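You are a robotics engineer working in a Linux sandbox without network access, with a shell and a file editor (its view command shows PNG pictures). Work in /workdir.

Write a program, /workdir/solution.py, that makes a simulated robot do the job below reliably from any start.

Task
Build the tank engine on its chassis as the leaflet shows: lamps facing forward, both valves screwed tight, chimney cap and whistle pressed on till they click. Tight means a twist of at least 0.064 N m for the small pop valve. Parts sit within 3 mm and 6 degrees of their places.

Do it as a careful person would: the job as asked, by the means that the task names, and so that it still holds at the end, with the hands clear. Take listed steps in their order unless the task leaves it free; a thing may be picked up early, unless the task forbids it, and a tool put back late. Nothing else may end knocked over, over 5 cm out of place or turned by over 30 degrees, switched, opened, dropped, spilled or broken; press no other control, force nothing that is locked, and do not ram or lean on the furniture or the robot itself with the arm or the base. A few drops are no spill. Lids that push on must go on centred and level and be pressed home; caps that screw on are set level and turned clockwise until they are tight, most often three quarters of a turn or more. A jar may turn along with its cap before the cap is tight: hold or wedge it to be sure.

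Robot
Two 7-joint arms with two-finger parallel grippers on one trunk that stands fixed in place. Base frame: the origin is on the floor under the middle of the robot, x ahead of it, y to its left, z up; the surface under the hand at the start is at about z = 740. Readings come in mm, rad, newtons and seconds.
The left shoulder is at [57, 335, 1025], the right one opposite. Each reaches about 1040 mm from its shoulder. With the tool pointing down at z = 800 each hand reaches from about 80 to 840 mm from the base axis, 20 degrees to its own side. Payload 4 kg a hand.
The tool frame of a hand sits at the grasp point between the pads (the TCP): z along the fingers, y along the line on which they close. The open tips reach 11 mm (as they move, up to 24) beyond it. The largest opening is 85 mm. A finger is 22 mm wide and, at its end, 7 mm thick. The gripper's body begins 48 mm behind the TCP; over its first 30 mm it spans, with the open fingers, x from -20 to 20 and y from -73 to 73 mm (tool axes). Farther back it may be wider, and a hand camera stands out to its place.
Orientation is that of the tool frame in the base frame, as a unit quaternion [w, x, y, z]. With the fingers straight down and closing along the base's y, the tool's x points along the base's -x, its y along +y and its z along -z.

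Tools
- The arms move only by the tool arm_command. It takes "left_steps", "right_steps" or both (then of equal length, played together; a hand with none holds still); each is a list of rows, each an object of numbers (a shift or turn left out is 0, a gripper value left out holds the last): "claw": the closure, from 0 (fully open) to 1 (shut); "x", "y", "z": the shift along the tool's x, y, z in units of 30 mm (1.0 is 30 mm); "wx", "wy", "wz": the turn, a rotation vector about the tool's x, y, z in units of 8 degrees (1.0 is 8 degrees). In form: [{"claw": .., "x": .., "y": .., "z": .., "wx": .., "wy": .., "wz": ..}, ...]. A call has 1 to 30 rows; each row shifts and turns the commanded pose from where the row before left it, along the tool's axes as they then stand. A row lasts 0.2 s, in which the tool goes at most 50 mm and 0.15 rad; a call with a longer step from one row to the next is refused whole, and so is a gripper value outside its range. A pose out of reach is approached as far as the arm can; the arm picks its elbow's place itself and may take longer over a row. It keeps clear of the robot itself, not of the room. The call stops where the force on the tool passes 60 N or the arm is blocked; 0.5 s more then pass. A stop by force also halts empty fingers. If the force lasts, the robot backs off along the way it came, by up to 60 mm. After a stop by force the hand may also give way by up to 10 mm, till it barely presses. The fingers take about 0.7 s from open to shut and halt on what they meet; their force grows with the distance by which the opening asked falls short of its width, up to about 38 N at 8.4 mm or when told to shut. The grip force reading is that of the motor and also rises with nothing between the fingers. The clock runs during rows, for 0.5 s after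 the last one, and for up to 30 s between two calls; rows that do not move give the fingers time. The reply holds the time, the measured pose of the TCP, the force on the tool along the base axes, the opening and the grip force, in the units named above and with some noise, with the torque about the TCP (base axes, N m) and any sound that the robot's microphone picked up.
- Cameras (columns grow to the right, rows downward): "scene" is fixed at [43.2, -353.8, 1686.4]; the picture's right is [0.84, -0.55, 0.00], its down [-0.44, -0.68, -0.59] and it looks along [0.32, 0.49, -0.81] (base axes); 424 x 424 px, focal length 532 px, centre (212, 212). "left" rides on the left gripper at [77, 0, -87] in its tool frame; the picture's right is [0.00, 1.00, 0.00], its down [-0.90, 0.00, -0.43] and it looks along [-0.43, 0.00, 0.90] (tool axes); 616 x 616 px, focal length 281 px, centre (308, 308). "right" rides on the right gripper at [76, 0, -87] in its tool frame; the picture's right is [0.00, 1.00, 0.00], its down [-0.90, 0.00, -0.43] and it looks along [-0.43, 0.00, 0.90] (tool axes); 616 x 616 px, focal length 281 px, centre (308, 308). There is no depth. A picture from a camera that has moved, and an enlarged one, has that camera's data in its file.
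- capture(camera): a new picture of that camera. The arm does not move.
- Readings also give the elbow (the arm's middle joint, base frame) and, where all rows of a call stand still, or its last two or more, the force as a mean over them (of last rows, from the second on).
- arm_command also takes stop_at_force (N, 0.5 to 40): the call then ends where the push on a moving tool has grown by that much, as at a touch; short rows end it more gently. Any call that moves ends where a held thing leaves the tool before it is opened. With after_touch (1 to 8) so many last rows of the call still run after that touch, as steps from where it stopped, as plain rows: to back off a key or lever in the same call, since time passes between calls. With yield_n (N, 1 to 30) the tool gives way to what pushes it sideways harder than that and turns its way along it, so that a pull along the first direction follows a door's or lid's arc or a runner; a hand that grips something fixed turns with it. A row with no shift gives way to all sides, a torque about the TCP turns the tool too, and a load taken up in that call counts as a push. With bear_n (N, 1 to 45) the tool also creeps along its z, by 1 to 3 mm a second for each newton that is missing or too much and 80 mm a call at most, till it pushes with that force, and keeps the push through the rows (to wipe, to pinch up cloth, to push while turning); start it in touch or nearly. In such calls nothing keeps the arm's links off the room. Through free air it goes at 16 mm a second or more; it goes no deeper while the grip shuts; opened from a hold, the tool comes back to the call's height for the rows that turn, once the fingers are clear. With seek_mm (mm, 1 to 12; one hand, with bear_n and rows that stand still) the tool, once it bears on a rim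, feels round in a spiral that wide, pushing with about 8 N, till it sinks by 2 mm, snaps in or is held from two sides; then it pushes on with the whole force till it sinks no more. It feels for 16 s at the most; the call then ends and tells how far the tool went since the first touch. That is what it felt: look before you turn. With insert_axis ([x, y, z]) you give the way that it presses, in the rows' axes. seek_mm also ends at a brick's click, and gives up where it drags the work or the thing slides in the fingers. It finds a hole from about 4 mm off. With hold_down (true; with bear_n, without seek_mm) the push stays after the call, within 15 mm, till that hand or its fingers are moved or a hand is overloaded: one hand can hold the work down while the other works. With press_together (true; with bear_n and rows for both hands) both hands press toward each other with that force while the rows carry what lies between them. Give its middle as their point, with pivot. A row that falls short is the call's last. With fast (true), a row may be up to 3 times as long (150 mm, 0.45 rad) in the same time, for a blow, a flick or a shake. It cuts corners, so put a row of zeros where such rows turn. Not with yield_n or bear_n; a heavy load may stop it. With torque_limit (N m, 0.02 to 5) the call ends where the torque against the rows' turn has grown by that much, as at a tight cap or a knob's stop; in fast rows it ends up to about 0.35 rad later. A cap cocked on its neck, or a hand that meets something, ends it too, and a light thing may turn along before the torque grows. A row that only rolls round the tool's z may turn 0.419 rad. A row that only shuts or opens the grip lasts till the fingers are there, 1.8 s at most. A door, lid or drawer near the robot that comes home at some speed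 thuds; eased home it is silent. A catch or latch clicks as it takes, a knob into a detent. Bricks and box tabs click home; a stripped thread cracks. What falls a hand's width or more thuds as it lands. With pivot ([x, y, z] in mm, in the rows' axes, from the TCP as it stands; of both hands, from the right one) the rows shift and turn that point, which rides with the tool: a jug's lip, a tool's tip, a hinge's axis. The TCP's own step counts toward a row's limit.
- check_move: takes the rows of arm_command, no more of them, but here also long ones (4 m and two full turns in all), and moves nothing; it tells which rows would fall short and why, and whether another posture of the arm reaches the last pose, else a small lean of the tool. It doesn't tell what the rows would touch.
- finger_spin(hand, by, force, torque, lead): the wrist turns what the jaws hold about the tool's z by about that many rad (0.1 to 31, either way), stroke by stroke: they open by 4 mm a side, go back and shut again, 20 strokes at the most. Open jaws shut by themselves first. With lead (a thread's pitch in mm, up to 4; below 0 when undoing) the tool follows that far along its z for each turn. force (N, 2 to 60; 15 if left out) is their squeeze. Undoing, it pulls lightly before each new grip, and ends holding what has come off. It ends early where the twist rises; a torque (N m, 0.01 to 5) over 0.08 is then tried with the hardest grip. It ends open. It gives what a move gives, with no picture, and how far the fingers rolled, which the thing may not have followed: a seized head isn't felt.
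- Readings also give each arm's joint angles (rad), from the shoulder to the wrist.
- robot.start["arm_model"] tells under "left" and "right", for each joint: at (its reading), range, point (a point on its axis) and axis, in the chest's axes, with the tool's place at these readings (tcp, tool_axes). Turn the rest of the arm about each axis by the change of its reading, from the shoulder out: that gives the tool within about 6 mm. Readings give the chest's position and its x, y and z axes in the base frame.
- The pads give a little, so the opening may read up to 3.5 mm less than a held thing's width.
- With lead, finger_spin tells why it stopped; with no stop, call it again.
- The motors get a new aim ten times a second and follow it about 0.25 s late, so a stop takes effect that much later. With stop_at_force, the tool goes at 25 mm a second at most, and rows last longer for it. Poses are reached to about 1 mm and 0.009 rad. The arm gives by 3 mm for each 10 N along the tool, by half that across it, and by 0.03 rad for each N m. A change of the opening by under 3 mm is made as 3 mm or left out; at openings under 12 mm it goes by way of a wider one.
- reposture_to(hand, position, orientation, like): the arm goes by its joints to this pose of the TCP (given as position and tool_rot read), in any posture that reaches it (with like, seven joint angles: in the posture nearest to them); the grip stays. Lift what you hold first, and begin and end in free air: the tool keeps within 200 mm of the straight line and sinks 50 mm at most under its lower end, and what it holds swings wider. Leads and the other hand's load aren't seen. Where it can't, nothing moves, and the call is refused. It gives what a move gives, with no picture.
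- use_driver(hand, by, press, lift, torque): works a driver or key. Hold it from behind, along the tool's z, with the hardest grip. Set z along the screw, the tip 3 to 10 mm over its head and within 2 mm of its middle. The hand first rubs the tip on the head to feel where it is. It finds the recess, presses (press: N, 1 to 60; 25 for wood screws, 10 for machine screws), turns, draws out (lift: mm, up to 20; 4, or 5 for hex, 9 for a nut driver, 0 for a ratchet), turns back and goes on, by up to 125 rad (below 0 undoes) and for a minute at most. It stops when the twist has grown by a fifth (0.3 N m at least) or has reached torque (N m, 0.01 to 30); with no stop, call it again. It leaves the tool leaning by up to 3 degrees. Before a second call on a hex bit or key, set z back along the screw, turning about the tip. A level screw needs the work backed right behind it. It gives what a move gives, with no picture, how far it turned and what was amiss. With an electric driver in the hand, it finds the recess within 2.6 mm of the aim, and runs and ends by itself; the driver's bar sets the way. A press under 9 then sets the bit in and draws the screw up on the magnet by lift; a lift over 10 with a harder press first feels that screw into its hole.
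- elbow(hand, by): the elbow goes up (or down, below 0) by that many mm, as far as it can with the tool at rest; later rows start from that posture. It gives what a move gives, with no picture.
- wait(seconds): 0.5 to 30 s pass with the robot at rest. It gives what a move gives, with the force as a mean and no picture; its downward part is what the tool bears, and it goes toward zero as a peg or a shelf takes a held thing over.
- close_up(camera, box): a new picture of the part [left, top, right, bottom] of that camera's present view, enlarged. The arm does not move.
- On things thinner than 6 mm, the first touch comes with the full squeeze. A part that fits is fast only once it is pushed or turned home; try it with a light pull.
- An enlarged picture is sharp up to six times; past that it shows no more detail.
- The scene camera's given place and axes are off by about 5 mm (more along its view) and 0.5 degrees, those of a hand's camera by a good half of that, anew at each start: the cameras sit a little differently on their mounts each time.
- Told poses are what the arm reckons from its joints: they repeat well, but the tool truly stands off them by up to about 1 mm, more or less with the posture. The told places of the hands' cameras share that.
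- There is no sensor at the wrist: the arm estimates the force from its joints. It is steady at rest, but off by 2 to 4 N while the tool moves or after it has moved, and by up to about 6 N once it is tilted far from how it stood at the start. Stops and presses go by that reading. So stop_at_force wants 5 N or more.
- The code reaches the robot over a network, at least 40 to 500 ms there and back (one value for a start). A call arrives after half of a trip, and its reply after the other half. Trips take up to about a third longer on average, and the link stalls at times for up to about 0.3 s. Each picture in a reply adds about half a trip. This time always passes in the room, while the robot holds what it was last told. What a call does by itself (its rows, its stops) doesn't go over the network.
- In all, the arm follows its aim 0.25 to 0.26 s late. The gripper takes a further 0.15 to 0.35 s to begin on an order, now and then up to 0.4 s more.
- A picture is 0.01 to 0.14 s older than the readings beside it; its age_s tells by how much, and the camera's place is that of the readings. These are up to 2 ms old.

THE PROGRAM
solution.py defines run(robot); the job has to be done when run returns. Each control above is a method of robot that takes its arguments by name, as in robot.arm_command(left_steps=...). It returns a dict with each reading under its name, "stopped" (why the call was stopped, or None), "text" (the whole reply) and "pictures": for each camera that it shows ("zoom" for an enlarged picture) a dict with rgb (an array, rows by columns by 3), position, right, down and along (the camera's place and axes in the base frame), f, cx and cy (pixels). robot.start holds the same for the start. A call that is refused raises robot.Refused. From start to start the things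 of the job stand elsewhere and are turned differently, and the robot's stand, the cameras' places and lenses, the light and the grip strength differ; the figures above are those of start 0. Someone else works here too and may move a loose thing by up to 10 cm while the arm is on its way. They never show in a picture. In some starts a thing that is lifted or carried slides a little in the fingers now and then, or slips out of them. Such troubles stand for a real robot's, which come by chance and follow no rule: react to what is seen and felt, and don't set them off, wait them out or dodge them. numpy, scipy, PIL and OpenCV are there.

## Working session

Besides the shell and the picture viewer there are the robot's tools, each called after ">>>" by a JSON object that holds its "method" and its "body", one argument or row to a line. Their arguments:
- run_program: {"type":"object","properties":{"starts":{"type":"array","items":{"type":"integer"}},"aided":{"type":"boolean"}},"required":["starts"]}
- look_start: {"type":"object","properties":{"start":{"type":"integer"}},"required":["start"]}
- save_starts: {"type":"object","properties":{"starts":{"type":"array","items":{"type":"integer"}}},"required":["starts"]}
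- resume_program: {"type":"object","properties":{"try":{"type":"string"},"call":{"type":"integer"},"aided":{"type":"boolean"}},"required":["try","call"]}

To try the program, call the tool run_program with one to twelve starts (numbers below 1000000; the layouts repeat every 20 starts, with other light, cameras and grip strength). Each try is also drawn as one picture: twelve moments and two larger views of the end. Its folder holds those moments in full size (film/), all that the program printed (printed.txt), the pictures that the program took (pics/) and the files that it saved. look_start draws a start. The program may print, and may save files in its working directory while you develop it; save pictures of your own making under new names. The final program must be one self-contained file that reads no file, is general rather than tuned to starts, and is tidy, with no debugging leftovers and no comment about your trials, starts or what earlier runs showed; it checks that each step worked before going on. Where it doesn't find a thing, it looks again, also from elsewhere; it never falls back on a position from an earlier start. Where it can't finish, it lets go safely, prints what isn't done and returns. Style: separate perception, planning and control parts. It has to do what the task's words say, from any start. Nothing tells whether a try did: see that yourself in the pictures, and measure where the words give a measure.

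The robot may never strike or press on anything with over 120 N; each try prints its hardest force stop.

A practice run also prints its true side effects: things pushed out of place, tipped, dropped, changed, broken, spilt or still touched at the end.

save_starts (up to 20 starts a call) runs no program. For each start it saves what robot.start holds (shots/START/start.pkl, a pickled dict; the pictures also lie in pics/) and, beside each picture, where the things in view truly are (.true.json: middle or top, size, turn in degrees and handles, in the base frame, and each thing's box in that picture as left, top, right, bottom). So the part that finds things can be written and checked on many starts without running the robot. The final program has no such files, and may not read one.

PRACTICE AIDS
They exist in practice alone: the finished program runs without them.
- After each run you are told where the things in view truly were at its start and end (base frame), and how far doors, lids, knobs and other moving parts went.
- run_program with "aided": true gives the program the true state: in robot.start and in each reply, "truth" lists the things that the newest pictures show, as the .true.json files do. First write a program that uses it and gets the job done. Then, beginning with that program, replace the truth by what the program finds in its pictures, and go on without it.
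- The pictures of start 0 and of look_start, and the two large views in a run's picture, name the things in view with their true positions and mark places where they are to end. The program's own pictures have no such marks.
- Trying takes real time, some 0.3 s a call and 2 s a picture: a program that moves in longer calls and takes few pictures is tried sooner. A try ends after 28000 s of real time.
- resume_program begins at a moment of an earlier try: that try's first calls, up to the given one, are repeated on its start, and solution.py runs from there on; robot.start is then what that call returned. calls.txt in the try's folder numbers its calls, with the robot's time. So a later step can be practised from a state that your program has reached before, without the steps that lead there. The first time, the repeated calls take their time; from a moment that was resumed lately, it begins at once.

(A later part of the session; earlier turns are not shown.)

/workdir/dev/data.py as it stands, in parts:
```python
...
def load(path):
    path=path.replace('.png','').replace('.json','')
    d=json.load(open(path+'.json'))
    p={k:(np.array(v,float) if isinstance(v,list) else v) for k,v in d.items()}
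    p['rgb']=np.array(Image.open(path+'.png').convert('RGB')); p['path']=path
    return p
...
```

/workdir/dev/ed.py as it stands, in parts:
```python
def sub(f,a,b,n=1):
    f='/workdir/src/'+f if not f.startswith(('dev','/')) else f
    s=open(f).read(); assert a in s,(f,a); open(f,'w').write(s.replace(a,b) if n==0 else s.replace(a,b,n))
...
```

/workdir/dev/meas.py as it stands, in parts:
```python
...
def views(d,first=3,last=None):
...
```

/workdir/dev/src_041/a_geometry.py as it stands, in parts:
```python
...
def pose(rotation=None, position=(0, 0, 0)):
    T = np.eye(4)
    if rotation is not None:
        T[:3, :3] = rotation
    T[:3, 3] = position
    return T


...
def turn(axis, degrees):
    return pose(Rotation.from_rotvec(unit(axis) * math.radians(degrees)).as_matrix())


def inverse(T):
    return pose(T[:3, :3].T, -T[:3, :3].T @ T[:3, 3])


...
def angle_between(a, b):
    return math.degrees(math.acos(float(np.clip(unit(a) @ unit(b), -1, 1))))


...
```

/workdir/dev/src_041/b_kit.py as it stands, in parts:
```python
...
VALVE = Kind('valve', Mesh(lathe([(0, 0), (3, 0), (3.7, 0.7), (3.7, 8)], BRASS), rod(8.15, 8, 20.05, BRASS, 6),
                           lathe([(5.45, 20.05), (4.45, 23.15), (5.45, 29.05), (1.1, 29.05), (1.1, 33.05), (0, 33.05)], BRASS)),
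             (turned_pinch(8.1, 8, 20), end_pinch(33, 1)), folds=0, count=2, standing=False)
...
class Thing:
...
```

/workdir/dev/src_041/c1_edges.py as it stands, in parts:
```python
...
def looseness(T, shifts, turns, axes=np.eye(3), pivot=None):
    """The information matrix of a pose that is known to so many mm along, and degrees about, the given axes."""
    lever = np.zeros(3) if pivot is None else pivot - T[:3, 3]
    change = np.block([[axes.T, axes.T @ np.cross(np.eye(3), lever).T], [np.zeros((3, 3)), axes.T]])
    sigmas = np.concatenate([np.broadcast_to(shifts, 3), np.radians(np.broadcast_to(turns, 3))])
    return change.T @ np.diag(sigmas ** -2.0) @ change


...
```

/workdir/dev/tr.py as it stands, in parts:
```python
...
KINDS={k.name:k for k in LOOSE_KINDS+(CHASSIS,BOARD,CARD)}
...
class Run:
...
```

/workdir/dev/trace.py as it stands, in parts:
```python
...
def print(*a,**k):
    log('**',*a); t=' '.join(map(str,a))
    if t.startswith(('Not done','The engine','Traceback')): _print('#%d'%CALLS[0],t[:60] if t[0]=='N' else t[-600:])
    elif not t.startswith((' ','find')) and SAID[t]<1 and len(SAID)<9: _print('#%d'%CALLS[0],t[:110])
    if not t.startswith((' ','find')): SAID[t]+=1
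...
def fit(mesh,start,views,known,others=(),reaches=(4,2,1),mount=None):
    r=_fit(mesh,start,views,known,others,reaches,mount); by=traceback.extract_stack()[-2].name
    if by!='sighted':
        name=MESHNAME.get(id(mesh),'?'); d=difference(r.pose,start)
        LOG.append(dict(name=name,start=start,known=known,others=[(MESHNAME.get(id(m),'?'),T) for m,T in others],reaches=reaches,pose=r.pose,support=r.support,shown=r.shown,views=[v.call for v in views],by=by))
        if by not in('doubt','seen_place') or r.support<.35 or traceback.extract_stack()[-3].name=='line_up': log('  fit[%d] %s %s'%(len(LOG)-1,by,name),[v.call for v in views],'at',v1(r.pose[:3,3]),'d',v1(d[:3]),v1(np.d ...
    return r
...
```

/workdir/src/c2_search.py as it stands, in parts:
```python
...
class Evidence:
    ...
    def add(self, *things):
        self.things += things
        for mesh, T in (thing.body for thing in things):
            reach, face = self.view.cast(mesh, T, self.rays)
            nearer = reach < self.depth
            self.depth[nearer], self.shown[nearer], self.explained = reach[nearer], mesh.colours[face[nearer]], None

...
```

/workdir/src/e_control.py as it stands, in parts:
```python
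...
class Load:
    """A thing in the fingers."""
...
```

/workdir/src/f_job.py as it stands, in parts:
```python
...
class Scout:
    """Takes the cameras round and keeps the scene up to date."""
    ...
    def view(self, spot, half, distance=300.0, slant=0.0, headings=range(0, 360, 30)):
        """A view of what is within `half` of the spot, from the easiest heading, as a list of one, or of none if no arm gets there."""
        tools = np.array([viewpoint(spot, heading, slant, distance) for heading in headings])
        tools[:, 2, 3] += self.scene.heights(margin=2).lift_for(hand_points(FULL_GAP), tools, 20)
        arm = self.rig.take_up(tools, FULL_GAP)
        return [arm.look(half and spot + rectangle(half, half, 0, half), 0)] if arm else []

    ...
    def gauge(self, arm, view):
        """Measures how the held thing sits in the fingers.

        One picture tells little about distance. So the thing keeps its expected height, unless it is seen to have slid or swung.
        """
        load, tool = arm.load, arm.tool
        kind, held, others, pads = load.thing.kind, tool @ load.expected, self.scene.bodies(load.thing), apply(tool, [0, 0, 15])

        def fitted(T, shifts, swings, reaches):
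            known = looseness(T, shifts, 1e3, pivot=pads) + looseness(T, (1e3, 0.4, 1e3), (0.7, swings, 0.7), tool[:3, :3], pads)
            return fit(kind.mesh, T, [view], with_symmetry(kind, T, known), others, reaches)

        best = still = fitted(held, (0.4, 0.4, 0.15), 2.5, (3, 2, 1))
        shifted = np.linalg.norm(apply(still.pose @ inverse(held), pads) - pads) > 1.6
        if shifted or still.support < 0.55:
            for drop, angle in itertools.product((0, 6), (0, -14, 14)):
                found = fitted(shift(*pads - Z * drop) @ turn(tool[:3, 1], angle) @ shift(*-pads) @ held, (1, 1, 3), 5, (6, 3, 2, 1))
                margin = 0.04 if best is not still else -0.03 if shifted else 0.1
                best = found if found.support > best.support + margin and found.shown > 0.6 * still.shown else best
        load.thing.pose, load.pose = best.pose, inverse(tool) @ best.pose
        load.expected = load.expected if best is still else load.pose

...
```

```bash
cd /workdir && sed -n 420,530p src/f_job.py; cat src/e_control.py
```

```text
            thing.pose = self.sight(arm, thing)
            lags.append(yaw_of(thing.pose) - yaw_of(arm.tool @ DOWN))
            thing.fast = (lags[-1] - lags[0] + 30) % 60 - 30 > 2.5
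            if not thing.fast:
                arm.send([arm.aim @ turn(Z, 3.5)])
        arm.set_gap(opening(VALVE_FLATS, 5))
        self.rig.withdraw(arm)

    def press(self, thing):
        """Presses a part home with the shut fingertips."""
        crown, link = CROWNS[thing.kind], self.rig.link
        arm = self.over(thing, crown + 48, 45)
        thing.pose = self.sight(arm, thing)
        arm.set_gap(0)
        home, clicks = self.scene.place_of(thing.seat)[2, 3] + crown + finger_tip(0), link.clicks
        arm.sink(pose(arm.aim[:3, :3], [*thing.pose[:2, 3], home + 8]), 13, 10)
        short = arm.bear(CLICK_FORCE) - home
        thing.presses += abs(short) < 2.8
        thing.fast = abs(short) < 2.8 and (link.clicks > clicks or thing.presses > 1)
        arm.set_gap(45)
        self.scout.verify(arm, thing)

    def advance(self, seat):
        """Takes one step toward having a part fast on this seat."""
        scene, rig, self.inspected = self.scene, self.rig, False
        if scene.holder(seat.name):
            return (self.tighten if seat.joint == 'screw' else self.press)(scene.holder(seat.name))
        if scene.chassis.lost or not scene.loose(seat.kind):
            return self.scout.survey([CHASSIS, seat.kind])
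        for thing in scene.loose(seat.kind):
            if thing.fallen:
                self.scout.examine(thing)
        move = next_move(scene, seat)
        if not move:
            return self.dislodge(scene.loose(seat.kind))
        arm = rig.arms[move.side]
        rig.prepare(arm, move.take.tool, move.leave.tool)
        stopover = move.leave.tool @ inverse(move.take.tool) @ move.thing.pose
        self.take(arm, move)
        if np.allclose(move.target.pose, raised(scene.place_of(seat), seat.drop)):
            return self.put(arm, seat, move)
        move.thing.stopovers += 1
        self.set_down(arm, stopover, move.leave.play)

    def put_back(self):
        for arm in self.rig.arms.values():
            if arm.load:
                self.set_down(arm, arm.load.source, PLAY)

    def undone(self):
        return [seat for seat in LEAFLET if not (self.scene.holder(seat.name) and self.scene.holder(seat.name).fast)]

    def step(self):
        """Does what is due next."""
        scout = self.scout
        self.put_back()
        if not self.calibrated:
            scout.find_bench()
            self.calibrated = True
        elif not self.surveyed:
            self.surveyed = True
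            scout.survey(LOOSE_KINDS)
        elif scout.unsure:
            scout.recheck(scout.unsure.pop())
        elif self.undone():
            self.advance(self.undone()[0])
        else:
            scout.inspect()
            self.inspected = True

    def build(self):
        """Goes on until the engine is built and looked over, or until one stage has used up its tries."""
        tries = Counter()
        while self.undone() or not self.inspected:
            stage = self.undone()[0].name if self.undone() else 'last look'
            tries[stage] += 1
            if tries[stage] > (STAGE_TRIES if self.calibrated else 4):
                break
            try:
                self.step()
            except Setback as setback:
                print(f'{stage}: {setback}')
                self.scout.unsure += [] if setback.spot is None else [setback.spot]
            except Exception as error:      # a step that fails in an unforeseen way is tried anew like any other
                print(f'{stage}: {error!r}')

    def leave(self):
        """Lets go of anything still held and takes the hands away."""
        with contextlib.suppress(Setback):
            self.put_back()
        for arm in self.rig.arms.values():
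            with contextlib.suppress(Setback):
                self.rig.park(arm)


def run(robot):
    builder = Builder(robot)
    try:
        builder.build()
    finally:
        builder.leave()
    undone = ', '.join(seat.name for seat in builder.undone())
    print(f'Not done: {undone}.' if undone else 'The engine is built.')


# ======================================================================================
# Control
# ======================================================================================

ROW_SHIFT, ROW_TURN, ROWS = 45.0, 0.14, 30      # the longest row used, in mm and rad, and the rows in a call
LADEN_SHIFT = 30.0  # the longest row with a part in the hand
TOUCH, FIRM_TOUCH = 8.0, 14.0       # the forces in N at which guarded moves end
SQUEEZE = 10.0      # the fingers are asked to close this far into a part, which gives their full force


class Setback(Exception):
    """A step did not work out. The job goes on from what a new look round `spot` shows."""

    def __init__(self, message, spot=None):
        super().__init__(message)
        self.spot = spot


class OutOfReach(Setback):
    """The arm cannot take a pose."""


def raised(T, height):
    return shift(z=height) @ T


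def paced(start, legs, speed=ROW_SHIFT):
    """Poses one row apart along the legs of a way, slower at both ends of each leg."""
    poses = []
    for leg in legs:
        path = [poses[-1] if poses else start] + list(leg)
        steps = np.array([difference(b, a) for a, b in zip(path, path[1:])])
        lengths = np.maximum(np.linalg.norm(steps[:, :3], axis=1) / speed, np.linalg.norm(steps[:, 3:], axis=1) / ROW_TURN) + 1e-9
        ends = np.cumsum(lengths)
        for count in itertools.count(1):
            marks = np.arange(count) + 0.5
            shares = np.minimum(1, np.minimum(marks, count - marks) / (1.5 if speed > 5 else 0.5))
            if shares.sum() >= ends[-1]:
                break
        for mark in np.cumsum(shares) / shares.sum() * ends[-1] if ends[-1] > 1e-4 else ():
            i = min(np.searchsorted(ends, mark), len(ends) - 1)
            poses.append(nudged(path[i], steps[i] * (1 - (ends[i] - mark) / lengths[i])))
    return poses


def rows_for(start, poses):
    rows = []
    for before, after in zip([start] + list(poses), poses):
        step = inverse(before) @ after
        values = np.concatenate([step[:3, 3] / 30, np.degrees(rotation_vector(step[:3, :3])) / 8])
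        rows.append(dict(zip(('x', 'y', 'z', 'wx', 'wy', 'wz'), values.tolist())))
    return rows


class Link:
    """The calls to the robot, with the newest readings."""

    def __init__(self, robot):
        self.robot, self.readings, self.clicks = robot, dict(robot.start), 0

    def call(self, control, **arguments):
        try:
            reply = getattr(self.robot, control)(**arguments)
        except self.robot.Refused as refusal:
            raise Setback(f'{control} was refused: {refusal}') from None
        self.readings.update(reply)
        self.clicks += any(word in str(reply.get('heard')) for word in ('click', 'snap'))
        return reply


@dataclass
class Load:
    """A thing in the fingers."""
    thing: Thing
    pose: np.ndarray        # in the tool frame, as last seen
    expected: np.ndarray    # in the tool frame, as it was gripped or as it has slid since
    width: float
    source: np.ndarray      # where it was taken from


class Arm:
    """An arm with its gripper and camera. Rows move a commanded pose that cannot be read; `aim` keeps track of it."""

    def __init__(self, link, side):
        self.link, self.side, self.load = link, side, None
        start = link.robot.start
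        model, chest = start['arm_model'][side], pose(np.array(start['chest axes']).T, start['chest position'])
        self.chain, self.camera = Chain(model, chest), View(start['pictures'][side])
        self.parking = self.chain.tools(np.array([[*PARKED[side], 0]]))[0, :3, 3]
        self.roll_sign = np.sign(np.dot(model['axis'][-1], np.array(model['tool_axes'])[:, 2]))
        self.offset, self.mount = np.zeros(3), np.eye(4)      # corrections to the told places of the tool and the camera
        self.aim, self.lens = self.tool, inverse(self.tool) @ self.camera.told

    def reading(self, name):
        return self.link.readings[f'{self.side}_{name}']

    @property
    def tool(self):
        w, x, y, z = self.reading('tool_rot')
        return pose(Rotation.from_quat([x, y, z, w]).as_matrix(), self.reading('position') + self.offset)

    @property
    def gap(self):
        return float(np.clip(self.reading('finger_gap'), 0, FULL_GAP))

    @property
    def roll(self):
        return self.roll_sign * math.degrees(self.reading('joint angles')[-1])

    @property
    def parked(self):
        return np.linalg.norm(self.tool[:3, 3] - self.parking) < 20

    @property
    def at_ease(self):
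        """Whether the arm is parked and has the posture in which it is put there joint by joint."""
        return self.parked and np.allclose(self.reading('joint angles')[:6], PARKED[self.side], rtol=0, atol=0.3)

    @property
    def twisted(self):
        """Whether the joints have crept toward their stops, the arm leans back or the wrist has flipped over."""
        swivel, lift, upper_arm, _, forearm, wrist, _ = self.reading('joint angles')
        return max(abs(swivel), abs(upper_arm), abs(forearm)) > 2 or lift < -0.35 or wrist < 0

    def outline(self, gap=None):
        """Points on the hand and on what it holds, in the tool frame."""
        points = [hand_points(self.gap)] + ([] if gap is None else [hand_points(gap)])
        if self.load:
            points.append(apply(self.load.pose, self.load.thing.kind.mesh.surface(6.0)[0]))
        return np.concatenate(points)

    def send(self, poses, gap=None, **options):
        """Plays the poses row by row and tells why it stopped, if it did."""
        for batch in batches(len(poses), ROWS):
            chunk = poses[batch]
            rows = rows_for(self.aim, chunk)
            if gap is not None:
                rows[0]['claw'] = float(np.clip(1 - gap / FULL_GAP, 0, 1))
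            stopped = self.link.call('arm_command', **{f'{self.side}_steps': rows}, **options)['stopped']
            self.aim = self.tool if stopped or 'bear_n' in options else chunk[-1]
            if self.load and ('left the tool' in (stopped or '') or self.gap < max(self.load.width - SQUEEZE, 0) + 1.5):
                thing = self.load.thing
                thing.pose, thing.lost, thing.fallen, self.load = self.tool @ self.load.pose, True, True, None
                raise Setback(f'the {thing.kind.name} slipped out of the fingers', thing.middle)
            if stopped:
                return stopped
        return None

    def move(self, *legs, gap=None):
        """Goes through free air."""
        poses = paced(self.aim, legs, LADEN_SHIFT if self.load else ROW_SHIFT)
        if not poses and gap is None:
            return
        poses = poses or [self.aim]
        length = np.linalg.norm(poses[-1][:3, 3] - self.aim[:3, 3])
        stopped = self.send(poses, gap)
        error = difference(self.tool, self.aim)
        astray = np.linalg.norm(error[:3]) > 3 or np.linalg.norm(error[3:]) > 0.04
        self.aim = nudged(self.aim, error * (1 if astray else 0.5 * (length > 15)))
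        if stopped:
            raise Setback(f'the {self.side} arm did not arrive: {stopped}', self.tool[:3, 3])
        if np.linalg.norm(error[:3]) > 8 or np.linalg.norm(error[3:]) > 0.1:
            raise OutOfReach(f'the {self.side} arm fell short')

    def lower(self, depth, speed=2.0, slack=0.0, trim=np.zeros(6)):
        """Goes slowly down by so much, first making a small step aside, and tells whether it met something.

        Friction in the joints can pass for a touch. So one before the last `slack` mm has to repeat at a higher force.
        """
        way, before = [nudged(raised(self.aim, -drop), trim) for drop in (min(depth / 2, 2), depth)], np.inf
        for force in (TOUCH, FIRM_TOUCH, FIRM_TOUCH, FIRM_TOUCH):
            if not self.send(paced(self.aim, [way if force == TOUCH else way[1:]], speed), stop_at_force=force):
                return False
            height = self.tool[2, 3]
            if before - height < 1.2 or height - way[1][2, 3] < slack:
                break
            before = height
        return True

    def sink(self, goal, onward=0.0, slack=0.0):
        """Goes down to a pose in stages and tells whether it met something on the way, or so many mm further on.

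        Each stage makes up for how far the friction in the joints has left the one before aside.
        """
        height, trim = self.aim[2, 3] - goal[2, 3], np.zeros(6)
        self.move([raised(goal, height)])
        for level in [level for level in (14, 6) if level < height - 3] + [0]:
            if self.lower(height - level, 4, trim=trim):
                return True
            height, trim = level, difference(raised(goal, level), self.tool) * 0.8
        return onward > 0 and self.lower(onward, slack=slack, trim=trim)

    def nudge(self, way):
        """Pushes slowly along a level way until it meets firm resistance, backs off a little, and tells how far it got."""
        start = self.tool[:3, 3]
        self.send(paced(self.aim, [[shift(*way) @ self.aim]], 3), stop_at_force=FIRM_TOUCH)
        self.move([shift(*-4 * unit(way)) @ self.aim])
        return (self.tool[:3, 3] - start) * [1, 1, 0]

    def bear(self, force):
        """Presses straight down with a force and rises again. Gives the height to which the tool got."""
        self.send([self.aim] * 10, bear_n=force, insert_axis=(-Z @ self.aim[:3, :3]).tolist())
        height = self.tool[2, 3]
        self.send(paced(self.aim, [[raised(self.aim, 60)]], 8))
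        self.aim = self.tool
        return height

    def spin(self, angle, torque, lead):
        """Screws in what is between the fingers, by up to so many rad, and tells whether the twist rose."""
        stopped = self.link.call('finger_spin', hand=self.side, by=angle, torque=torque, lead=lead)['stopped']
        self.aim = self.tool
        return bool(stopped)

    def set_gap(self, gap):
        self.send([self.aim], gap)

    def take_posture(self, angles):
        """Goes by the joints to these angles, and tells whether there was a way."""
        tool = self.chain.tools(angles[None])[0]
        x, y, z, w = Rotation.from_matrix(tool[:3, :3]).as_quat().tolist()
        try:
            self.link.call('reposture_to', hand=self.side, position=tool[:3, 3].tolist(), orientation=[w, x, y, z],
                           like=angles.tolist())
        except Setback:
            return False
        self.aim = self.tool
        return True

    def reaches(self, poses):
        """Whether the arm can go through these poses, each of which may be far from the one before."""
        return not self.link.call('check_move', **{f'{self.side}_steps': rows_for(self.aim, poses)}).get(
            f'{self.side} hand would fall short')

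    def look(self, points=None, margin=12.0):
        """A picture of the hand's camera, enlarged round the points with a margin in mm."""
        camera, size = self.camera, int(self.camera.size[0])
        camera.told = self.tool @ self.lens
        camera.set_mount(self.mount)
        if points is None:
            picture = self.link.call('capture', camera=self.side)['pictures'][self.side]
        else:
            pixels, depths = camera.project(points)
            low, high = np.clip(pixels.min(0), 0, size), np.clip(pixels.max(0), 0, size)
            side = int(np.clip((high - low).max() + 2 * margin * camera.f / np.median(depths), size / 6 + 1, size))
            left, top = np.clip((low + high - side) / 2, 0, size - side).astype(int).tolist()
            picture = self.link.call('close_up', camera=self.side, box=[left, top, left + side, top + side])['pictures']['zoom']
        picture = dict(picture, position=picture['position'] + self.offset)
        return View(picture, self.mount, [(finger_mesh(round(self.gap)), self.tool)], camera.tints)


class Rig:
    """Both arms among the things of a scene. One works at a time while the other is parked."""

    def __init__(self, robot, scene):
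        self.scene, self.link, self.random = scene, Link(robot), np.random.default_rng(0)
        self.arms = {side: Arm(self.link, side) for side in SHOULDERS}

    def heights(self, arm, margin):
        return self.scene.heights(arm.load and arm.load.thing, margin=margin)

    def above(self, arm, tool, least=0.0, gap=None):
        """A pose over this one at which the hand is clear of everything, at least so much higher."""
        return raised(tool, max(self.heights(arm, 2).lift_for(arm.outline(gap), tool[None], 6)[0], least))

    def easiest(self, tools):
        """The arms with these poses, the pairs that are easiest to take up first."""
        options = []
        for arm in self.arms.values():
            costs = strain(arm.side, tools) + 20 * arm.parked + 0.04 * abs(arm_shape(arm.side, tools)[2] - arm.roll)
            options += [(cost, arm, tool) for cost, tool in zip(costs, tools) if np.isfinite(cost)]
        return [(arm, tool) for _, arm, tool in sorted(options, key=lambda option: option[0])]

    def take_up(self, tools, gap):
        """Brings an empty hand to one of these poses. Gives its arm, or None if neither gets there."""
        for go, (arm, tool) in itertools.product((self.travel, self.reach), self.easiest(np.array(tools))[:5]):
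            with contextlib.suppress(OutOfReach):
                self.claim(arm)
                go(arm, tool, gap)
                return arm
        return None

    def withdraw(self, arm):
        arm.move([self.above(arm, arm.aim, 45)])

    def claim(self, arm):
        """Parks the other arm, and gives this one an easy posture if it has lost that."""
        for other in self.arms.values():
            if other is not arm:
                self.park(other)
        if arm.twisted:
            self.unwind(arm)

    def park(self, arm):
        if not arm.parked and not arm.twisted:
            poses = np.array([tool_pose(arm.parking, yaw) for yaw in range(0, 360, 15)])
            with contextlib.suppress(OutOfReach):
                self.travel(arm, poses[np.argmin(abs(arm_shape(arm.side, poses)[2] - np.clip(arm.roll, -120, 120)))])
        if not arm.parked:
            self.unwind(arm)

    def unwind(self, arm):
        """Parks an arm joint by joint, which works from any posture and ends in an easy one."""
        heights = self.scene.wary_heights(arm.load and arm.load.thing)
        rise = heights.lift_for(arm.outline(), arm.aim[None], 70)[0]
        for share in (1, 0.6, 0.3) if rise else ():
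            if arm.reaches([raised(arm.aim, share * rise)]):
                arm.move([raised(arm.aim, share * rise)])
                break
        for _ in range(10):
            start = np.array(arm.reading('joint angles'))
            end = np.append(PARKED[arm.side], np.clip(start[6], -2, 2))
            way = way_by_joints(arm.chain, start, end, heights, arm.outline(), self.random)
            if all(arm.take_posture(angles) for angles in way) or arm.take_posture(end):
                return
            start = np.array(arm.reading('joint angles'))
            arm.take_posture(start + 0.2 * self.random.random(7) * np.clip(end - start, -1, 1))
        raise Setback(f'the {arm.side} arm is stuck in its posture')

    def reach(self, arm, goal, gap=None):
        """Takes the tool to the goal, by way of an easy posture if the present one does not lead there."""
        try:
            self.travel(arm, goal, gap)
        except OutOfReach:
            if arm.at_ease:
                raise
            self.unwind(arm)
            self.travel(arm, goal, gap)

    def travel(self, arm, goal, gap=None):
        """Takes the tool over everything to the goal, and slowly where it has to go down among the things.

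        The fingers change their opening once they are clear.
        """
        heights = self.scene.wary_heights(arm.load and arm.load.thing)
        if np.linalg.norm(difference(goal, arm.aim)[:2]) < 15 and close(goal, arm.aim, 80, 12) and gap is None:
            top = max(goal[2, 3], arm.aim[2, 3])
            arm.move([raised(arm.aim, top - arm.aim[2, 3])], [raised(goal, top - goal[2, 3])], [goal])
            return
        try:
            for up, across, down in route(arm.side, arm.aim, goal, arm.roll, heights, arm.outline(gap)):
                if arm.reaches(up + across[1::2] + down):
                    break
            else:
                raise OutOfReach(f'the {arm.side} arm cannot get there')
            unsafe = max(across[-1][2, 3] - goal[2, 3] - 12, 0)
            if gap is None or abs(gap - arm.gap) < 0.5:
                arm.move(up, across, [raised(goal, unsafe)])
            else:
                arm.move(up)
                arm.move(across, [raised(goal, unsafe)], gap=gap)
        except OutOfReach:
            self.scene.refused.append((arm.side, goal))
            raise
        if unsafe and arm.lower(unsafe, 5):
            raise Setback(f'the {arm.side} hand met something on its way down', goal[:3, 3])

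    def beyond_reach(self, arm, tools):
        """The first of these poses that the arm could not go down to if it took them in turn, or None. Nothing moves."""
        path, at, roll, heights = [], arm.aim, arm.roll, self.scene.wary_heights()
        for tool in tools:
            up, across, down = route(arm.side, at, tool, roll, heights, arm.outline())[0]
            path += up + across[3::4] + down
            at, roll = tool, arm_shape(arm.side, tool)[2]
            if not arm.reaches(path):
                return tool
        return None

    def prepare(self, arm, *tools):
        """Claims an arm and sees to it that its posture leads to each of these poses in turn."""
        self.claim(arm)
        failed = self.beyond_reach(arm, tools)
        if failed is not None and not arm.at_ease:
            self.unwind(arm)
            failed = self.beyond_reach(arm, tools)
        if failed is not None:
            self.scene.refused.append((arm.side, failed))
            raise OutOfReach(f'the {arm.side} arm cannot take the planned grip')
```

```bash
cd /workdir && cat dev/trace.py; cat dev/build.py; cat dev/sum.sh; cat dev/ed.py
```

```text
import pickle, time, traceback, sys, io
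np.set_printoptions(precision=1,suppress=True,linewidth=200)
KINDS={k.name:k for k in LOOSE_KINDS+(CHASSIS,BOARD,CARD)}
MESHNAME={id(k.mesh):n for n,k in KINDS.items()}
LOG=[]; CALLS=[0]; PICS=[0]; TXT=open('trace.txt','w'); VIEWS={}; FINDS=[]
_print=print
def log(*a): _print(*a,file=TXT,flush=True)
def print(*a,**k):
    log('**',*a); t=' '.join(map(str,a))
    if t.startswith(('Not done','The engine','Traceback')): _print('#%d'%CALLS[0],t[:60] if t[0]=='N' else t[-600:])
    elif not t.startswith((' ','find')) and SAID[t]<1 and len(SAID)<9: _print('#%d'%CALLS[0],t[:110])
    if not t.startswith((' ','find')): SAID[t]+=1
SAID=Counter(); LIMIT=[2700]
class Enough(BaseException): pass
def v1(v,n=1): return '['+' '.join('%.*f'%(n,x) for x in v)+']'
_call=Link.call
def call(self,control,**a):
    try: r=_call(self,control,**a); CALLS[0]+=1
    except Setback as e: log('   refused',str(e)[:300],{k:v for k,v in a.items() if not k.endswith('steps')}); raise
    if control in('arm_command','finger_spin','reposture_to','wait'):
        side='right' if 'right_steps' in a or a.get('hand')=='right' else 'left'
        rows=a.get(side+'_steps',[])
        log('   #%d %s %s n%d'%(CALLS[0],control[:4],side[0],len(rows)),' '.join('%s=%s'%(k[:4],v1(v) if k=='like' else v) for k,v in a.items() if not k.endswith('_steps') and k not in('insert_axis','hand','position','orientation')),'t%.0f'%r['time_s'],v1(r[side+'_position']),'F',v1(r[side+'_wrist_force'],0),'q'+v1(r[side+'_joint angles'])*(len(rows)>5 and len(a)==1 or not rows),'g',r[side+'_finger_gap'],r[side+'_grasp_force'],(r['stopped'] or '').replace('the force on the tool changed by as much as was asked','TOUCH').replace('stopped in ','').replace(' (%s hand)'%side,'').split('; the c')[0][:160],{k:str(v)[:200] for k,v in r.items() if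 not k.startswith(('left_','right_','chest','left joints','right joints','stopped')) and k not in('text','time_s','stopped','pictures','truth')} or '')
    if control=='check_move' and any('fall short' in k for k in r): log('   #%d check'%CALLS[0],[str(v)[:260] for k,v in r.items() if 'fall short' in k])
    return r
Link.call=call
_look=Arm.look
def look(self,*a,**k):
    v=_look(self,*a,**k); v.call=PICS[0]; PICS[0]+=1; v.tool=self.tool; v.gap=self.gap; v.side=self.side
    VIEWS[v.call]=dict(tool=v.tool,gap=v.gap,mount=v.mount,side=v.side,offset=self.offset,by=traceback.extract_stack()[-2].name); return v
Arm.look=look
_fit=fit
def fit(mesh,start,views,known,others=(),reaches=(4,2,1),mount=None):
    r=_fit(mesh,start,views,known,others,reaches,mount); by=traceback.extract_stack()[-2].name
    if by!='sighted':
        name=MESHNAME.get(id(mesh),'?'); d=difference(r.pose,start)
        LOG.append(dict(name=name,start=start,known=known,others=[(MESHNAME.get(id(m),'?'),T) for m,T in others],reaches=reaches,pose=r.pose,support=r.support,shown=r.shown,views=[v.call for v in views],by=by))
        if by not in('doubt','seen_place') or r.support<.35 or traceback.extract_stack()[-3].name=='line_up': log('  fit[%d] %s %s'%(len(LOG)-1,by,name),[v.call for v in views],'at',v1(r.pose[:3,3]),'d',v1(d[:3]),v1(np.degrees(d[3:])),'sup %.2f n%d'%(r.support,r.shown),'' if mount is None else ('mount',v1(difference(views[0].mount,np.eye(4))*[1,1,1,57.3,57.3,57.3],2)))
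    return r
_reading=best_reading
def best_reading(s,evidence,*a,**k):
    r=_reading(s,evidence,*a,**k); T=r.thing.pose
    log('  read',r.thing.kind.name,v1(T[:3,3]),'yaw %.0f tilt %.0f'%(yaw_of(T),angle_between(T[:3,2],Z)),'s%.2f g%.2f m%.2f'%r[1:],'' if r is s else 'FLIP from m%.2f'%s.merit); return r
_closest=closest_reading
def closest_reading(s,*a):
    r=_closest(s,*a); T=r.thing.pose
    log('  READ',r.thing.kind.name,v1(r.thing.middle),'yaw %.0f up %s'%(yaw_of(T),v1(T[2,:3],2)),'s%.2f g%.2f M%.2f'%r[1:],'' if r.thing is s.thing else 'FLIP from '+v1(s.thing.pose[2,:3],1)); return r
_sighted=sighted
def sighted(kind,T,evidence,scene,rough=True):
    r=_sighted(kind,T,evidence,scene,rough)
    if not rough: log('  fine',kind.name,'s%.2f g%.2f m%.2f'%r[1:])
    return r
_presence=presence
def presence(kind,found,evidence):
    r=_presence(kind,found,evidence); by=traceback.extract_stack()[-2].name
    if by!='doubt' or r<.75: log('  pres',by,kind.name,'%.2f'%r)
    return r
_find=find_things
def find_things(scene,views,wanted,zone,tumbled=False,bar=.78):
    k=dict(bar=bar)
    t0=time.process_time(); before=dump_scene(scene); old=list(scene.known()); r=_find(scene,views,wanted,zone,tumbled,**k)
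    FINDS.append(dict(scene=before,views=[v.call for v in views],wanted=[w.name for w in wanted],zone=zone,tumbled=tumbled,k=k,after=dump_scene(scene),mounts=[v.mount for v in views]))
    left=[w.name for w in wanted]; [left.remove(t.kind.name) for t in scene.known() if t not in old]
    (print if left else log)('find[%d]'%(len(FINDS)-1),'views',[v.call for v in views[:1]+views[-1:]],'of %d'%len(wanted),'NOT',left,'leads',[(l.thing.kind.name,v1(l.thing.middle,0),round(l.merit,2)) for l in r[:3]],'%.0fs'%(time.process_time()-t0)); return r
_next=next_move
def next_move(s,seat):
    t0=time.process_time(); mv=_next(s,seat)
    if mv:
        d=lambda T:'yaw %.0f lean %.0f'%(yaw_of(swing(T[:3,2],-Z)@T@DOWN),angle_between(T[:3,2],-Z)); g=inverse(mv.thing.pose)@mv.take.tool
        log('  plan %s %s cost %.0f w %.1f take[%.0f p%.1f %s] leave[%.0f p%.1f %s] tip %s to %s %.1fs'%(mv.thing.kind.name,mv.side,mv.cost,mv.width,mv.take.cost,mv.take.play,d(mv.take.tool),mv.leave.cost,mv.leave.play,d(mv.leave.tool),v1(apply(g,[0,0,finger_tip(mv.width)])),v1(mv.target.centre,0),time.process_time()-t0))
    return mv
STATES=[]
def dump_scene(s): return dict(things=[(t.kind.name,t.pose,t.seat and t.seat.name,t.fast,t.lost,t.stopovers,t.presses,t.fallen) for t in s.things],board=s.board and s.board.pose,refused=list(s.refused))
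def load_scene(d,s=None):
    s=s or Scene(); seats={x.name:x for x in LEAFLET}
    s.things=[Thing(KINDS[n],T,seats.get(x),*(r[:3]+[0]+r[3:] if len(r)==4 else r)) for n,T,x,*r in d['things']]; s.board=None if d['board'] is None else Thing(BOARD,d['board'])
    s.chassis=next((t for t in s.things if t.kind is CHASSIS),None); s.refused=list(d['refused']); return s
def dump_state(b,name):
    return dict(name=name,scene=dump_scene(b.scene),unsure=list(b.scout.unsure),arms={s:(a.aim,a.mount,a.lens,a.roll_sign,a.camera.f,list(a.camera.tints),a.load and (b.scene.things.index(a.load.thing),a.load.pose,a.load.expected,a.load.width,a.load.source),a.offset,None) for s,a in b.rig.arms.items()},
      calls=CALLS[0],pics=PICS[0],readings={k:v for k,v in b.rig.link.readings.items() if k not in('pictures','truth')})
def load_state(robot,st):
    class R: start=dict(robot.start if 'arm_model' in robot.start else {},**st['readings']) | dict(pictures={s:dict(rgb=np.zeros((616,616,3),'u1'),f=st['arms'][s][4],cx=308,cy=308,right=X,down=Y,along=Z,position=X) for s in SHOULDERS})
    b=Builder(R); b.rig.link.robot=robot; load_scene(st['scene'],b.scene); b.scout.unsure=list(st['unsure']); b.surveyed=b.calibrated=True
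    for s,a in b.rig.arms.items():
        a.aim,a.mount,a.lens,a.roll_sign,_,a.camera.tints,l,a.offset,_=st['arms'][s]; a.load=l and Load(b.scene.things[l[0]],*l[1:])
    CALLS[0]=st['calls']; return b
def mark(b,name):
    STATES.append(dump_state(b,name)); log('== [%d] %s  call %d'%(len(STATES)-1,name,CALLS[0])); save()
def save(): pickle.dump(dict(log=LOG,states=STATES,views=VIEWS,finds=FINDS),open('trace.pkl','wb'))
_advance=Builder.advance
def advance(self,seat):
    mark(self,seat.name)
    if self.rig.link.readings['time_s']>LIMIT[0] or sum(s['name']==seat.name for s in STATES)>8: print('Not done: dev limit at',seat.name); raise Enough
    return _advance(self,seat)
Builder.advance=advance
_recheck=Scout.recheck
_run=run
def guarded(f,*a):
    try: f(*a)
    except Enough: pass
    except Exception: print(traceback.format_exc()[-1500:])
    save(); log('cpu %.0f'%time.process_time())
def run(robot): guarded(_run,robot)

def caller(): f=sys._getframe(2); return f.f_code.co_name,f.f_locals
_sink=Arm.sink
def sink(self,*a,**k):
    r=_sink(self,*a,**k); n,L=caller()
    if n=='insert' and len(a)==3: print('  PUT',L['seat'].name,(self.tool[:3,3]-L['goal'][:3,3]).round(1))
    return r
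Arm.sink=sink
_sight=Builder.sight
def sight(self,arm,thing):
    r=_sight(self,arm,thing); n,L=caller()
    if n=='tighten' and 'seated' in L and 'lags' not in L: print('  SPIN',L['seated'],round(r[2,3]-L['floor'],1))
    return r
Builder.sight=sight
_withdraw=Rig.withdraw
def withdraw(self,arm):
    n,L=caller()
    if n=='tighten': print('  LAGS',((np.array(L['lags'])-L['lags'][0]+30)%60-30).round(1),arm.gap)
    return _withdraw(self,arm)
Rig.withdraw=withdraw
_verify=Scout.verify
def verify(self,arm,thing):
    n,L=caller()
    if n=='press': print('  PRESS',thing.fast,L['link'].clicks-L['clicks'],round(L['short'],1))
    return _verify(self,arm,thing)
Scout.verify=verify
_step=Builder.step
def step(self):
    try: return _step(self)
    except Setback: raise
    except Exception: print(traceback.format_exc()[-1500:]); raise
Builder.step=step
"""python dev/build.py [tail files...] -> solution.py"""
import sys,glob
parts=[open(f).read() for f in sorted(glob.glob('/workdir/src/[a-z]*.py'))]
for f in sys.argv[1:]: parts.append('\n\n'+open(f).read())
open('/workdir/solution.py','w').write(''.join(parts))
compile(''.join(parts),'solution.py','exec')
# one-line digest per run
for d in "$@"; do echo "$(basename $d): $(grep '^\*\*' $d/trace.txt | sed 's/^\*\* *//' | python3 -c "
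import sys,re
out=[];last=None
for l in sys.stdin:
    l=l.strip()
    m=re.match(r'PUT (.*) \[(.*)\]',l)
    if m:
        v=[float(x) for x in m[2].split()]
        if v[2]>(6.3 if 'valve' in m[1] else 3.5) or max(abs(v[0]),abs(v[1]))>1.5: out.append('PUT %s %s'%(m[1],v))
    elif l.startswith('SPIN'): out.append('S'+l[5]+l.split()[-1])
    elif l.startswith('LAGS'): out.append('L%d:%s'%(len(l.split('[')[1].split(']')[0].split()),l.split(']')[0].split()[-1]))
    elif l.startswith('PRESS'): out.append('P'+l[6]+'/'.join(l.split()[2:]))
    else: out.append(l[:130])
print('; '.join(out))")"; done
def sub(f,a,b,n=1):
    f='/workdir/src/'+f if not f.startswith(('dev','/')) else f
    s=open(f).read(); assert a in s,(f,a); open(f,'w').write(s.replace(a,b) if n==0 else s.replace(a,b,n))
def between(f,a,b,new):
    f='/workdir/src/'+f if not f.startswith(('dev','/')) else f
    s=open(f).read(); i=s.index(a); j=s.index(b,i+1) if b else len(s); open(f,'w').write(s[:i]+new+s[j:])
```

```bash
cd /workdir && cat dev/tr.py; ls -t /tmp/*.py | head -8; ls -t dev | head -12; for f in $(ls -t /tmp/*.py | head -2); do echo "--- $f"; cat $f; done
```

```text
exec(open('/workdir/dev/lib.py').read())
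KINDS={k.name:k for k in LOOSE_KINDS+(CHASSIS,BOARD,CARD)}
def load_scene(d,s=None):
    s=s or Scene(); seats={x.name:x for x in LEAFLET}
    s.things=[Thing(KINDS[n],T,seats.get(x),*(r[:3]+[0]+r[3:] if len(r)==4 else r)) for n,T,x,*r in d['things']]; s.board=None if d['board'] is None else Thing(BOARD,d['board'])
    s.chassis=next((t for t in s.things if t.kind is CHASSIS),None); s.refused=list(d['refused']); return s
class Run:
    def __init__(s,name):
        s.dir=name if os.path.isdir(name) else sorted(glob.glob('/workdir/runs/%s*'%name))[0]; s.__dict__.update(pickle.load(open(s.dir+'/trace.pkl','rb')))
        s.files=sorted(glob.glob(s.dir+'/pics/*.png'),key=lambda f:int(os.path.basename(f).split('_')[0])); s.files=s.files[len(s.files)-len(s.views):]; s.tints={'left':[],'right':[]}
        for st in s.states[-1:]: s.tints={k:list(a[5]) for k,a in st['arms'].items()}
    def view(s,i,mount=None):
        d=s.views[i]; p=load(s.files[i]); p['position']=p['position']+d.get('offset',0); v=View(p,d['mount'] if mount is None else mount,[(finger_mesh(round(d['gap'])),d['tool'])],s.tints[d['side']]); v.side=d['side']; v.tool=d['tool']; v.call=i; return v
    def find(s,k):
        f=s.finds[k]; return load_scene(f['scene']),[s.view(i,m) for i,m in zip(f['views'],f['mounts'])],[KINDS[n] for n in f['wanted']],f['zone'],f['tumbled']
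    def show(s,k,size=400,crop=1.5,j=0,**kw):
        l=s.log[k]; return draw(s.view(l['views'][j]),[(KINDS[l['name']].mesh,l['pose'])],crop=crop,size=size,others=[(KINDS[n].mesh,T) for n,T in l['others']],**kw)
    def scene(s,k=-1): return load_scene(s.states[k]['scene'])
def desc(mv):
    d=lambda T:'yaw %.0f lean %.0f slant %.0f'%(yaw_of(swing(T[:3,2],-Z)@T@DOWN),angle_between(T[:3,2],-Z),angle_between(T[:3,:3]@(CAMERA_SPOT-20*Z),Z)); g=inverse(mv.thing.pose)@mv.take.tool
    return '%s %s cost %.0f w %.1f take[%.0f %s] leave[%.0f %s] tip %s to %s'%(mv.thing,mv.side,mv.cost,mv.width,mv.take.cost,d(mv.take.tool),mv.leave.cost,d(mv.leave.tool),apply(g,[0,0,finger_tip(mv.width)]).round(1),mv.target.centre.round())
/tmp/t8.py
/tmp/t7.py
/tmp/t6.py
/tmp/e3.py
/tmp/t5.py
/tmp/e2.py
/tmp/t4.py
/tmp/t3.py
trace.py
src_041
cast.py
src_040
src_038
src_036
src_033
src_032
exp_until.py
refind.py
rivals3.py
src_031pre
--- /tmp/t8.py
exec(open('/workdir/dev/tr.py').read())
for name in ['041_start53','038_start70','038_start64','028_start55','028_start50']:
    r=Run(name); seen=set()
    for k,l in enumerate(r.log):
        if l['name']=='valve' and l['by']=='fitted' and l['views'][0] not in seen:
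            first=l['views'][0]-1 not in seen
            seen.add(l['views'][0]); v=r.view(l['views'][0]); g=r.views[l['views'][0]]['gap']
            if g>15.2 or not first: continue
            others=[(KINDS[n].mesh,T) for n,T in l['others']]; out=[]
            pads=apply(v.tool,[0,0,15]); T=l['start']@turn(Z,30)
            def fitted(T,sh,sw,re):
                known = looseness(T, sh, 1e3, pivot=pads) + looseness(T, (1e3, 0.4, 1e3), (0.7, sw, 0.7), v.tool[:3, :3], pads)
                return fit(VALVE.mesh,T,[v],known,others,re)
            for sh,sw,re in [((3,3,0.15), 2.5, (4, 3, 2, 1)),((3,3,0.5), 1.5, (5, 3, 2, 1)),((3,3,3),5,(6,3,2,1))]:
                f=fitted(T,sh,sw,re); d=difference(f.pose,T); tip=(f.pose[:3,3]-T[:3,3])
                out.append('%s %s s%.2f'%((apply(f.pose@inverse(T),pads)-pads).round(1),np.degrees(d[3:]).round(0),f.support))
            print(name,l['views'],g,'y',v.tool[:3,1].round(2),*out,sep=' | ')
--- /tmp/t7.py
exec(open('/workdir/dev/tr.py').read())
ims=[]
for name in ['041_start53','038_start70','038_start64','028_start55','028_start50','036_start32']:
    r=Run(name); seen=set()
    for k,l in enumerate(r.log):
        if l['name']=='valve' and l['by']=='fitted' and l['views'][0] not in seen:
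            seen.add(l['views'][0]); v=r.view(l['views'][0]); g=r.views[l['views'][0]]['gap']
            if g>15.2: continue
            others=[(KINDS[n].mesh,T) for n,T in l['others']]; out=[]
            pads=apply(v.tool,[0,0,15])
            for a in (0,30):
                T=l['start']@turn(Z,a)
                for sh,sw,re in [((0.4, 0.4, 0.15), 2.5, (3, 2, 1)),((1,1,3),5,(6,3,2,1))]:
                    known = looseness(T, sh, 1e3, pivot=pads) + looseness(T, (1e3, 0.4, 1e3), (0.7, sw, 0.7), v.tool[:3, :3], pads)
                    f=fit(VALVE.mesh,T,[v],known,others,re); d=difference(f.pose,T)
                    out.append('%s %s s%.2f'%(d[:3].round(1),np.degrees(d[3:]).round(0),f.support))
                    if sw==5 and len(ims)<8 and len(seen)<9: ims.append(draw(v,[(VALVE.mesh,f.pose)],crop=1.6,size=300,others=others))
            print(name,l['views'],g,*out,sep=' | ')
while len(ims)<8: ims.append(ims[0]*0)
cv2.imwrite('/workdir/view/a.png',np.vstack([np.hstack(ims[:4]),np.hstack(ims[4:8])])[...,::-1])
```

```bash
cd /workdir && cat > /tmp/e4.py <<'EOF'
exec(open('/workdir/dev/ed.py').read())
sub('f_job.py','''        One picture tells little about distance. So the thing keeps its expected height, unless it is seen to have slid or swung.
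        """''','''        One picture tells little about distance. So the thing keeps its expected height, unless it is seen to have slid or swung.
        Where the opening has shrunk on a valve, that has rolled from its corners onto its flats, and aside.
        """''')
sub('f_job.py','''        best = still = fitted(held, (0.4, 0.4, 0.15), 2.5, (3, 2, 1))
''','''        if kind is VALVE and arm.gap < load.width - 1.2 and not load.rolled:
            level = fitted(held @ turn(Z, 30), (3, 3, 0.15), 2.5, (4, 3, 2, 1))
            free = fitted(held @ turn(Z, 30), (3, 3, 3), 5, (6, 3, 2, 1))
            held = (free if free.support > level.support + 0.2 else level).pose
            load.expected, load.rolled = inverse(tool) @ held, True
        best = still = fitted(held, (0.4, 0.4, 0.15), 2.5, (3, 2, 1))
''')
sub('e_control.py','''    source: np.ndarray      # where it was taken from
''','''    source: np.ndarray      # where it was taken from
    rolled: bool = False
''')
EOF
python /tmp/e4.py && cat dev/lib.py | head -30; cat > /tmp/t9.py <<'EOF'
exec(open('/workdir/dev/tr.py').read())
import types
for name in ['041_start53','038_start70','038_start64','028_start55','028_start50','036_start32']:
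    r=Run(name); seen=set()
    for k,l in enumerate(r.log):
        if l['name']=='valve' and l['by']=='fitted' and l['views'][0] not in seen:
            first=l['views'][0]-1 not in seen
            seen.add(l['views'][0]); v=r.view(l['views'][0]); g=r.views[l['views'][0]]['gap']
            if g>15.2 or not first: continue
            others=[(KINDS[n].mesh,T) for n,T in l['others']]
            held=inverse(v.tool)@l['start']
            out=[]
            for width in (14.0,16.2):
                th=Thing(VALVE,l['start']); arm=types.SimpleNamespace(load=Load(th,held,held,width,l['start']),tool=v.tool,gap=g)
                sc=types.SimpleNamespace(scene=types.SimpleNamespace(bodies=lambda t:others))
                Scout.gauge(sc,arm,v)
                f=fit(VALVE.mesh,th.pose,[v],looseness(th.pose,.01,.01),others,(1,))
                out.append('%s tilt %.1f s%.2f'%((th.pose[:3,3]-l['start'][:3,3]).round(1),angle_between(th.pose[:3,2],l['start'][:3,2]),f.support))
            print(name,l['views'],g,*out,sep=' | ')
EOF
python /tmp/t9.py
```

```text
import sys,pickle,os,glob,time; sys.path.insert(0,'/workdir/dev')
from data import *; from mont import mont
for _f in sorted(glob.glob('/workdir/src/[a-z]*.py')): exec(compile(open(_f).read(),_f,'exec'))
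Kind.__repr__=lambda k:k.name; Thing.__repr__=lambda t:'%s%s'%(t.kind.name,t.middle.round())
np.set_printoptions(precision=2,suppress=True,linewidth=170)
def draw(view,bodies,crop=None,size=None,gain=1,others=None,rot=True):
    im=view.rgb.copy(); P=[]
    for i,(m,T) in enumerate(bodies):
        e=expected_edges(view,m,T,[b for j,b in enumerate(bodies) if j!=i] if others is None else others,count=400); P.append(e.pixels)
    P=np.concatenate(P+[np.zeros((0,2))]); size=size or im.shape[0]
    if crop and len(P): c=(P.min(0)+P.max(0))/2; h=(P.max(0)-P.min(0)).max()*.5*crop
    else: c=view.size/2; h=view.size[0]/2
    s=size/(2*h); M=np.array([[s,0,size/2-s*(c[0]-.5)-.5],[0,s,size/2-s*(c[1]-.5)-.5]])
    im=cv2.warpAffine(im,M,(size,size),flags=cv2.INTER_CUBIC if s>=1 else cv2.INTER_AREA)
    if gain!=1: im=(255*(im/255.)**(1/gain)).astype('u1')
    for q in (P-c)*s+size/2:
        if 0<=q[0]<size and 0<=q[1]<size: im[int(q[1]),int(q[0])]=(255,0,255)
    return im[::-1,::-1].copy() if rot else im
CAM=pose(np.array([[0,1,0],[-.903,0,-.43],[-.43,0,.903]]).T,(76.5,0,-87))
def hviews(d,last=None,gap=85.):
    out=[]; cams={}
    for p in pics(d)[:last]:
        t=p['path'].split('_')[-1]
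        if t!='zoom': cams[t]=p['position']
        hand=min(cams,key=lambda c:np.linalg.norm(cams[c]-p['position']))
        if hand=='scene': continue
        v=View(p); v.blockers=[(finger_mesh(gap),v.told@inverse(CAM))]; v.hand=hand; v.zoom=t=='zoom'; v.path=p['path']; out.append(v)
    return out
def up(x,y,yaw,z=749): return shift(x,y,z)@turn(Z,yaw)
041_start53 | [42] | 14.0 | [-0.2  1.5  2.9] tilt 1.3 s0.53 | [-0.7  3.6  0.1] tilt 0.9 s0.64
041_start53 | [70] | 14.3 | [ 1.  -0.5  0.3] tilt 2.3 s0.54 | [ 1.6  0.1 -0.3] tilt 2.4 s0.78
038_start70 | [73] | 14.0 | [-0.2 -0.6  2.1] tilt 3.4 s0.54 | [-0.9 -1.9  0.4] tilt 4.0 s0.81
038_start64 | [41] | 14.3 | [1.3 0.  1. ] tilt 0.9 s0.50 | [4.  1.4 0.2] tilt 3.1 s0.77
028_start55 | [65] | 14.0 | [-0.6  0.8  0. ] tilt 1.1 s0.62 | [-1.3  0.7  0.2] tilt 0.8 s0.61
028_start50 | [58] | 14.4 | [ 0.  -0.3 -0.5] tilt 3.7 s0.54 | [-0.7 -0.3 -0.4] tilt 2.5 s0.75
```

```bash
cd /workdir && python dev/build.py dev/trace.py && mkdir -p dev/src_042 && cp src/*.py dev/src_042/ && python -m pyflakes solution.py 2>/dev/null | head
```

```text
(no output)
```

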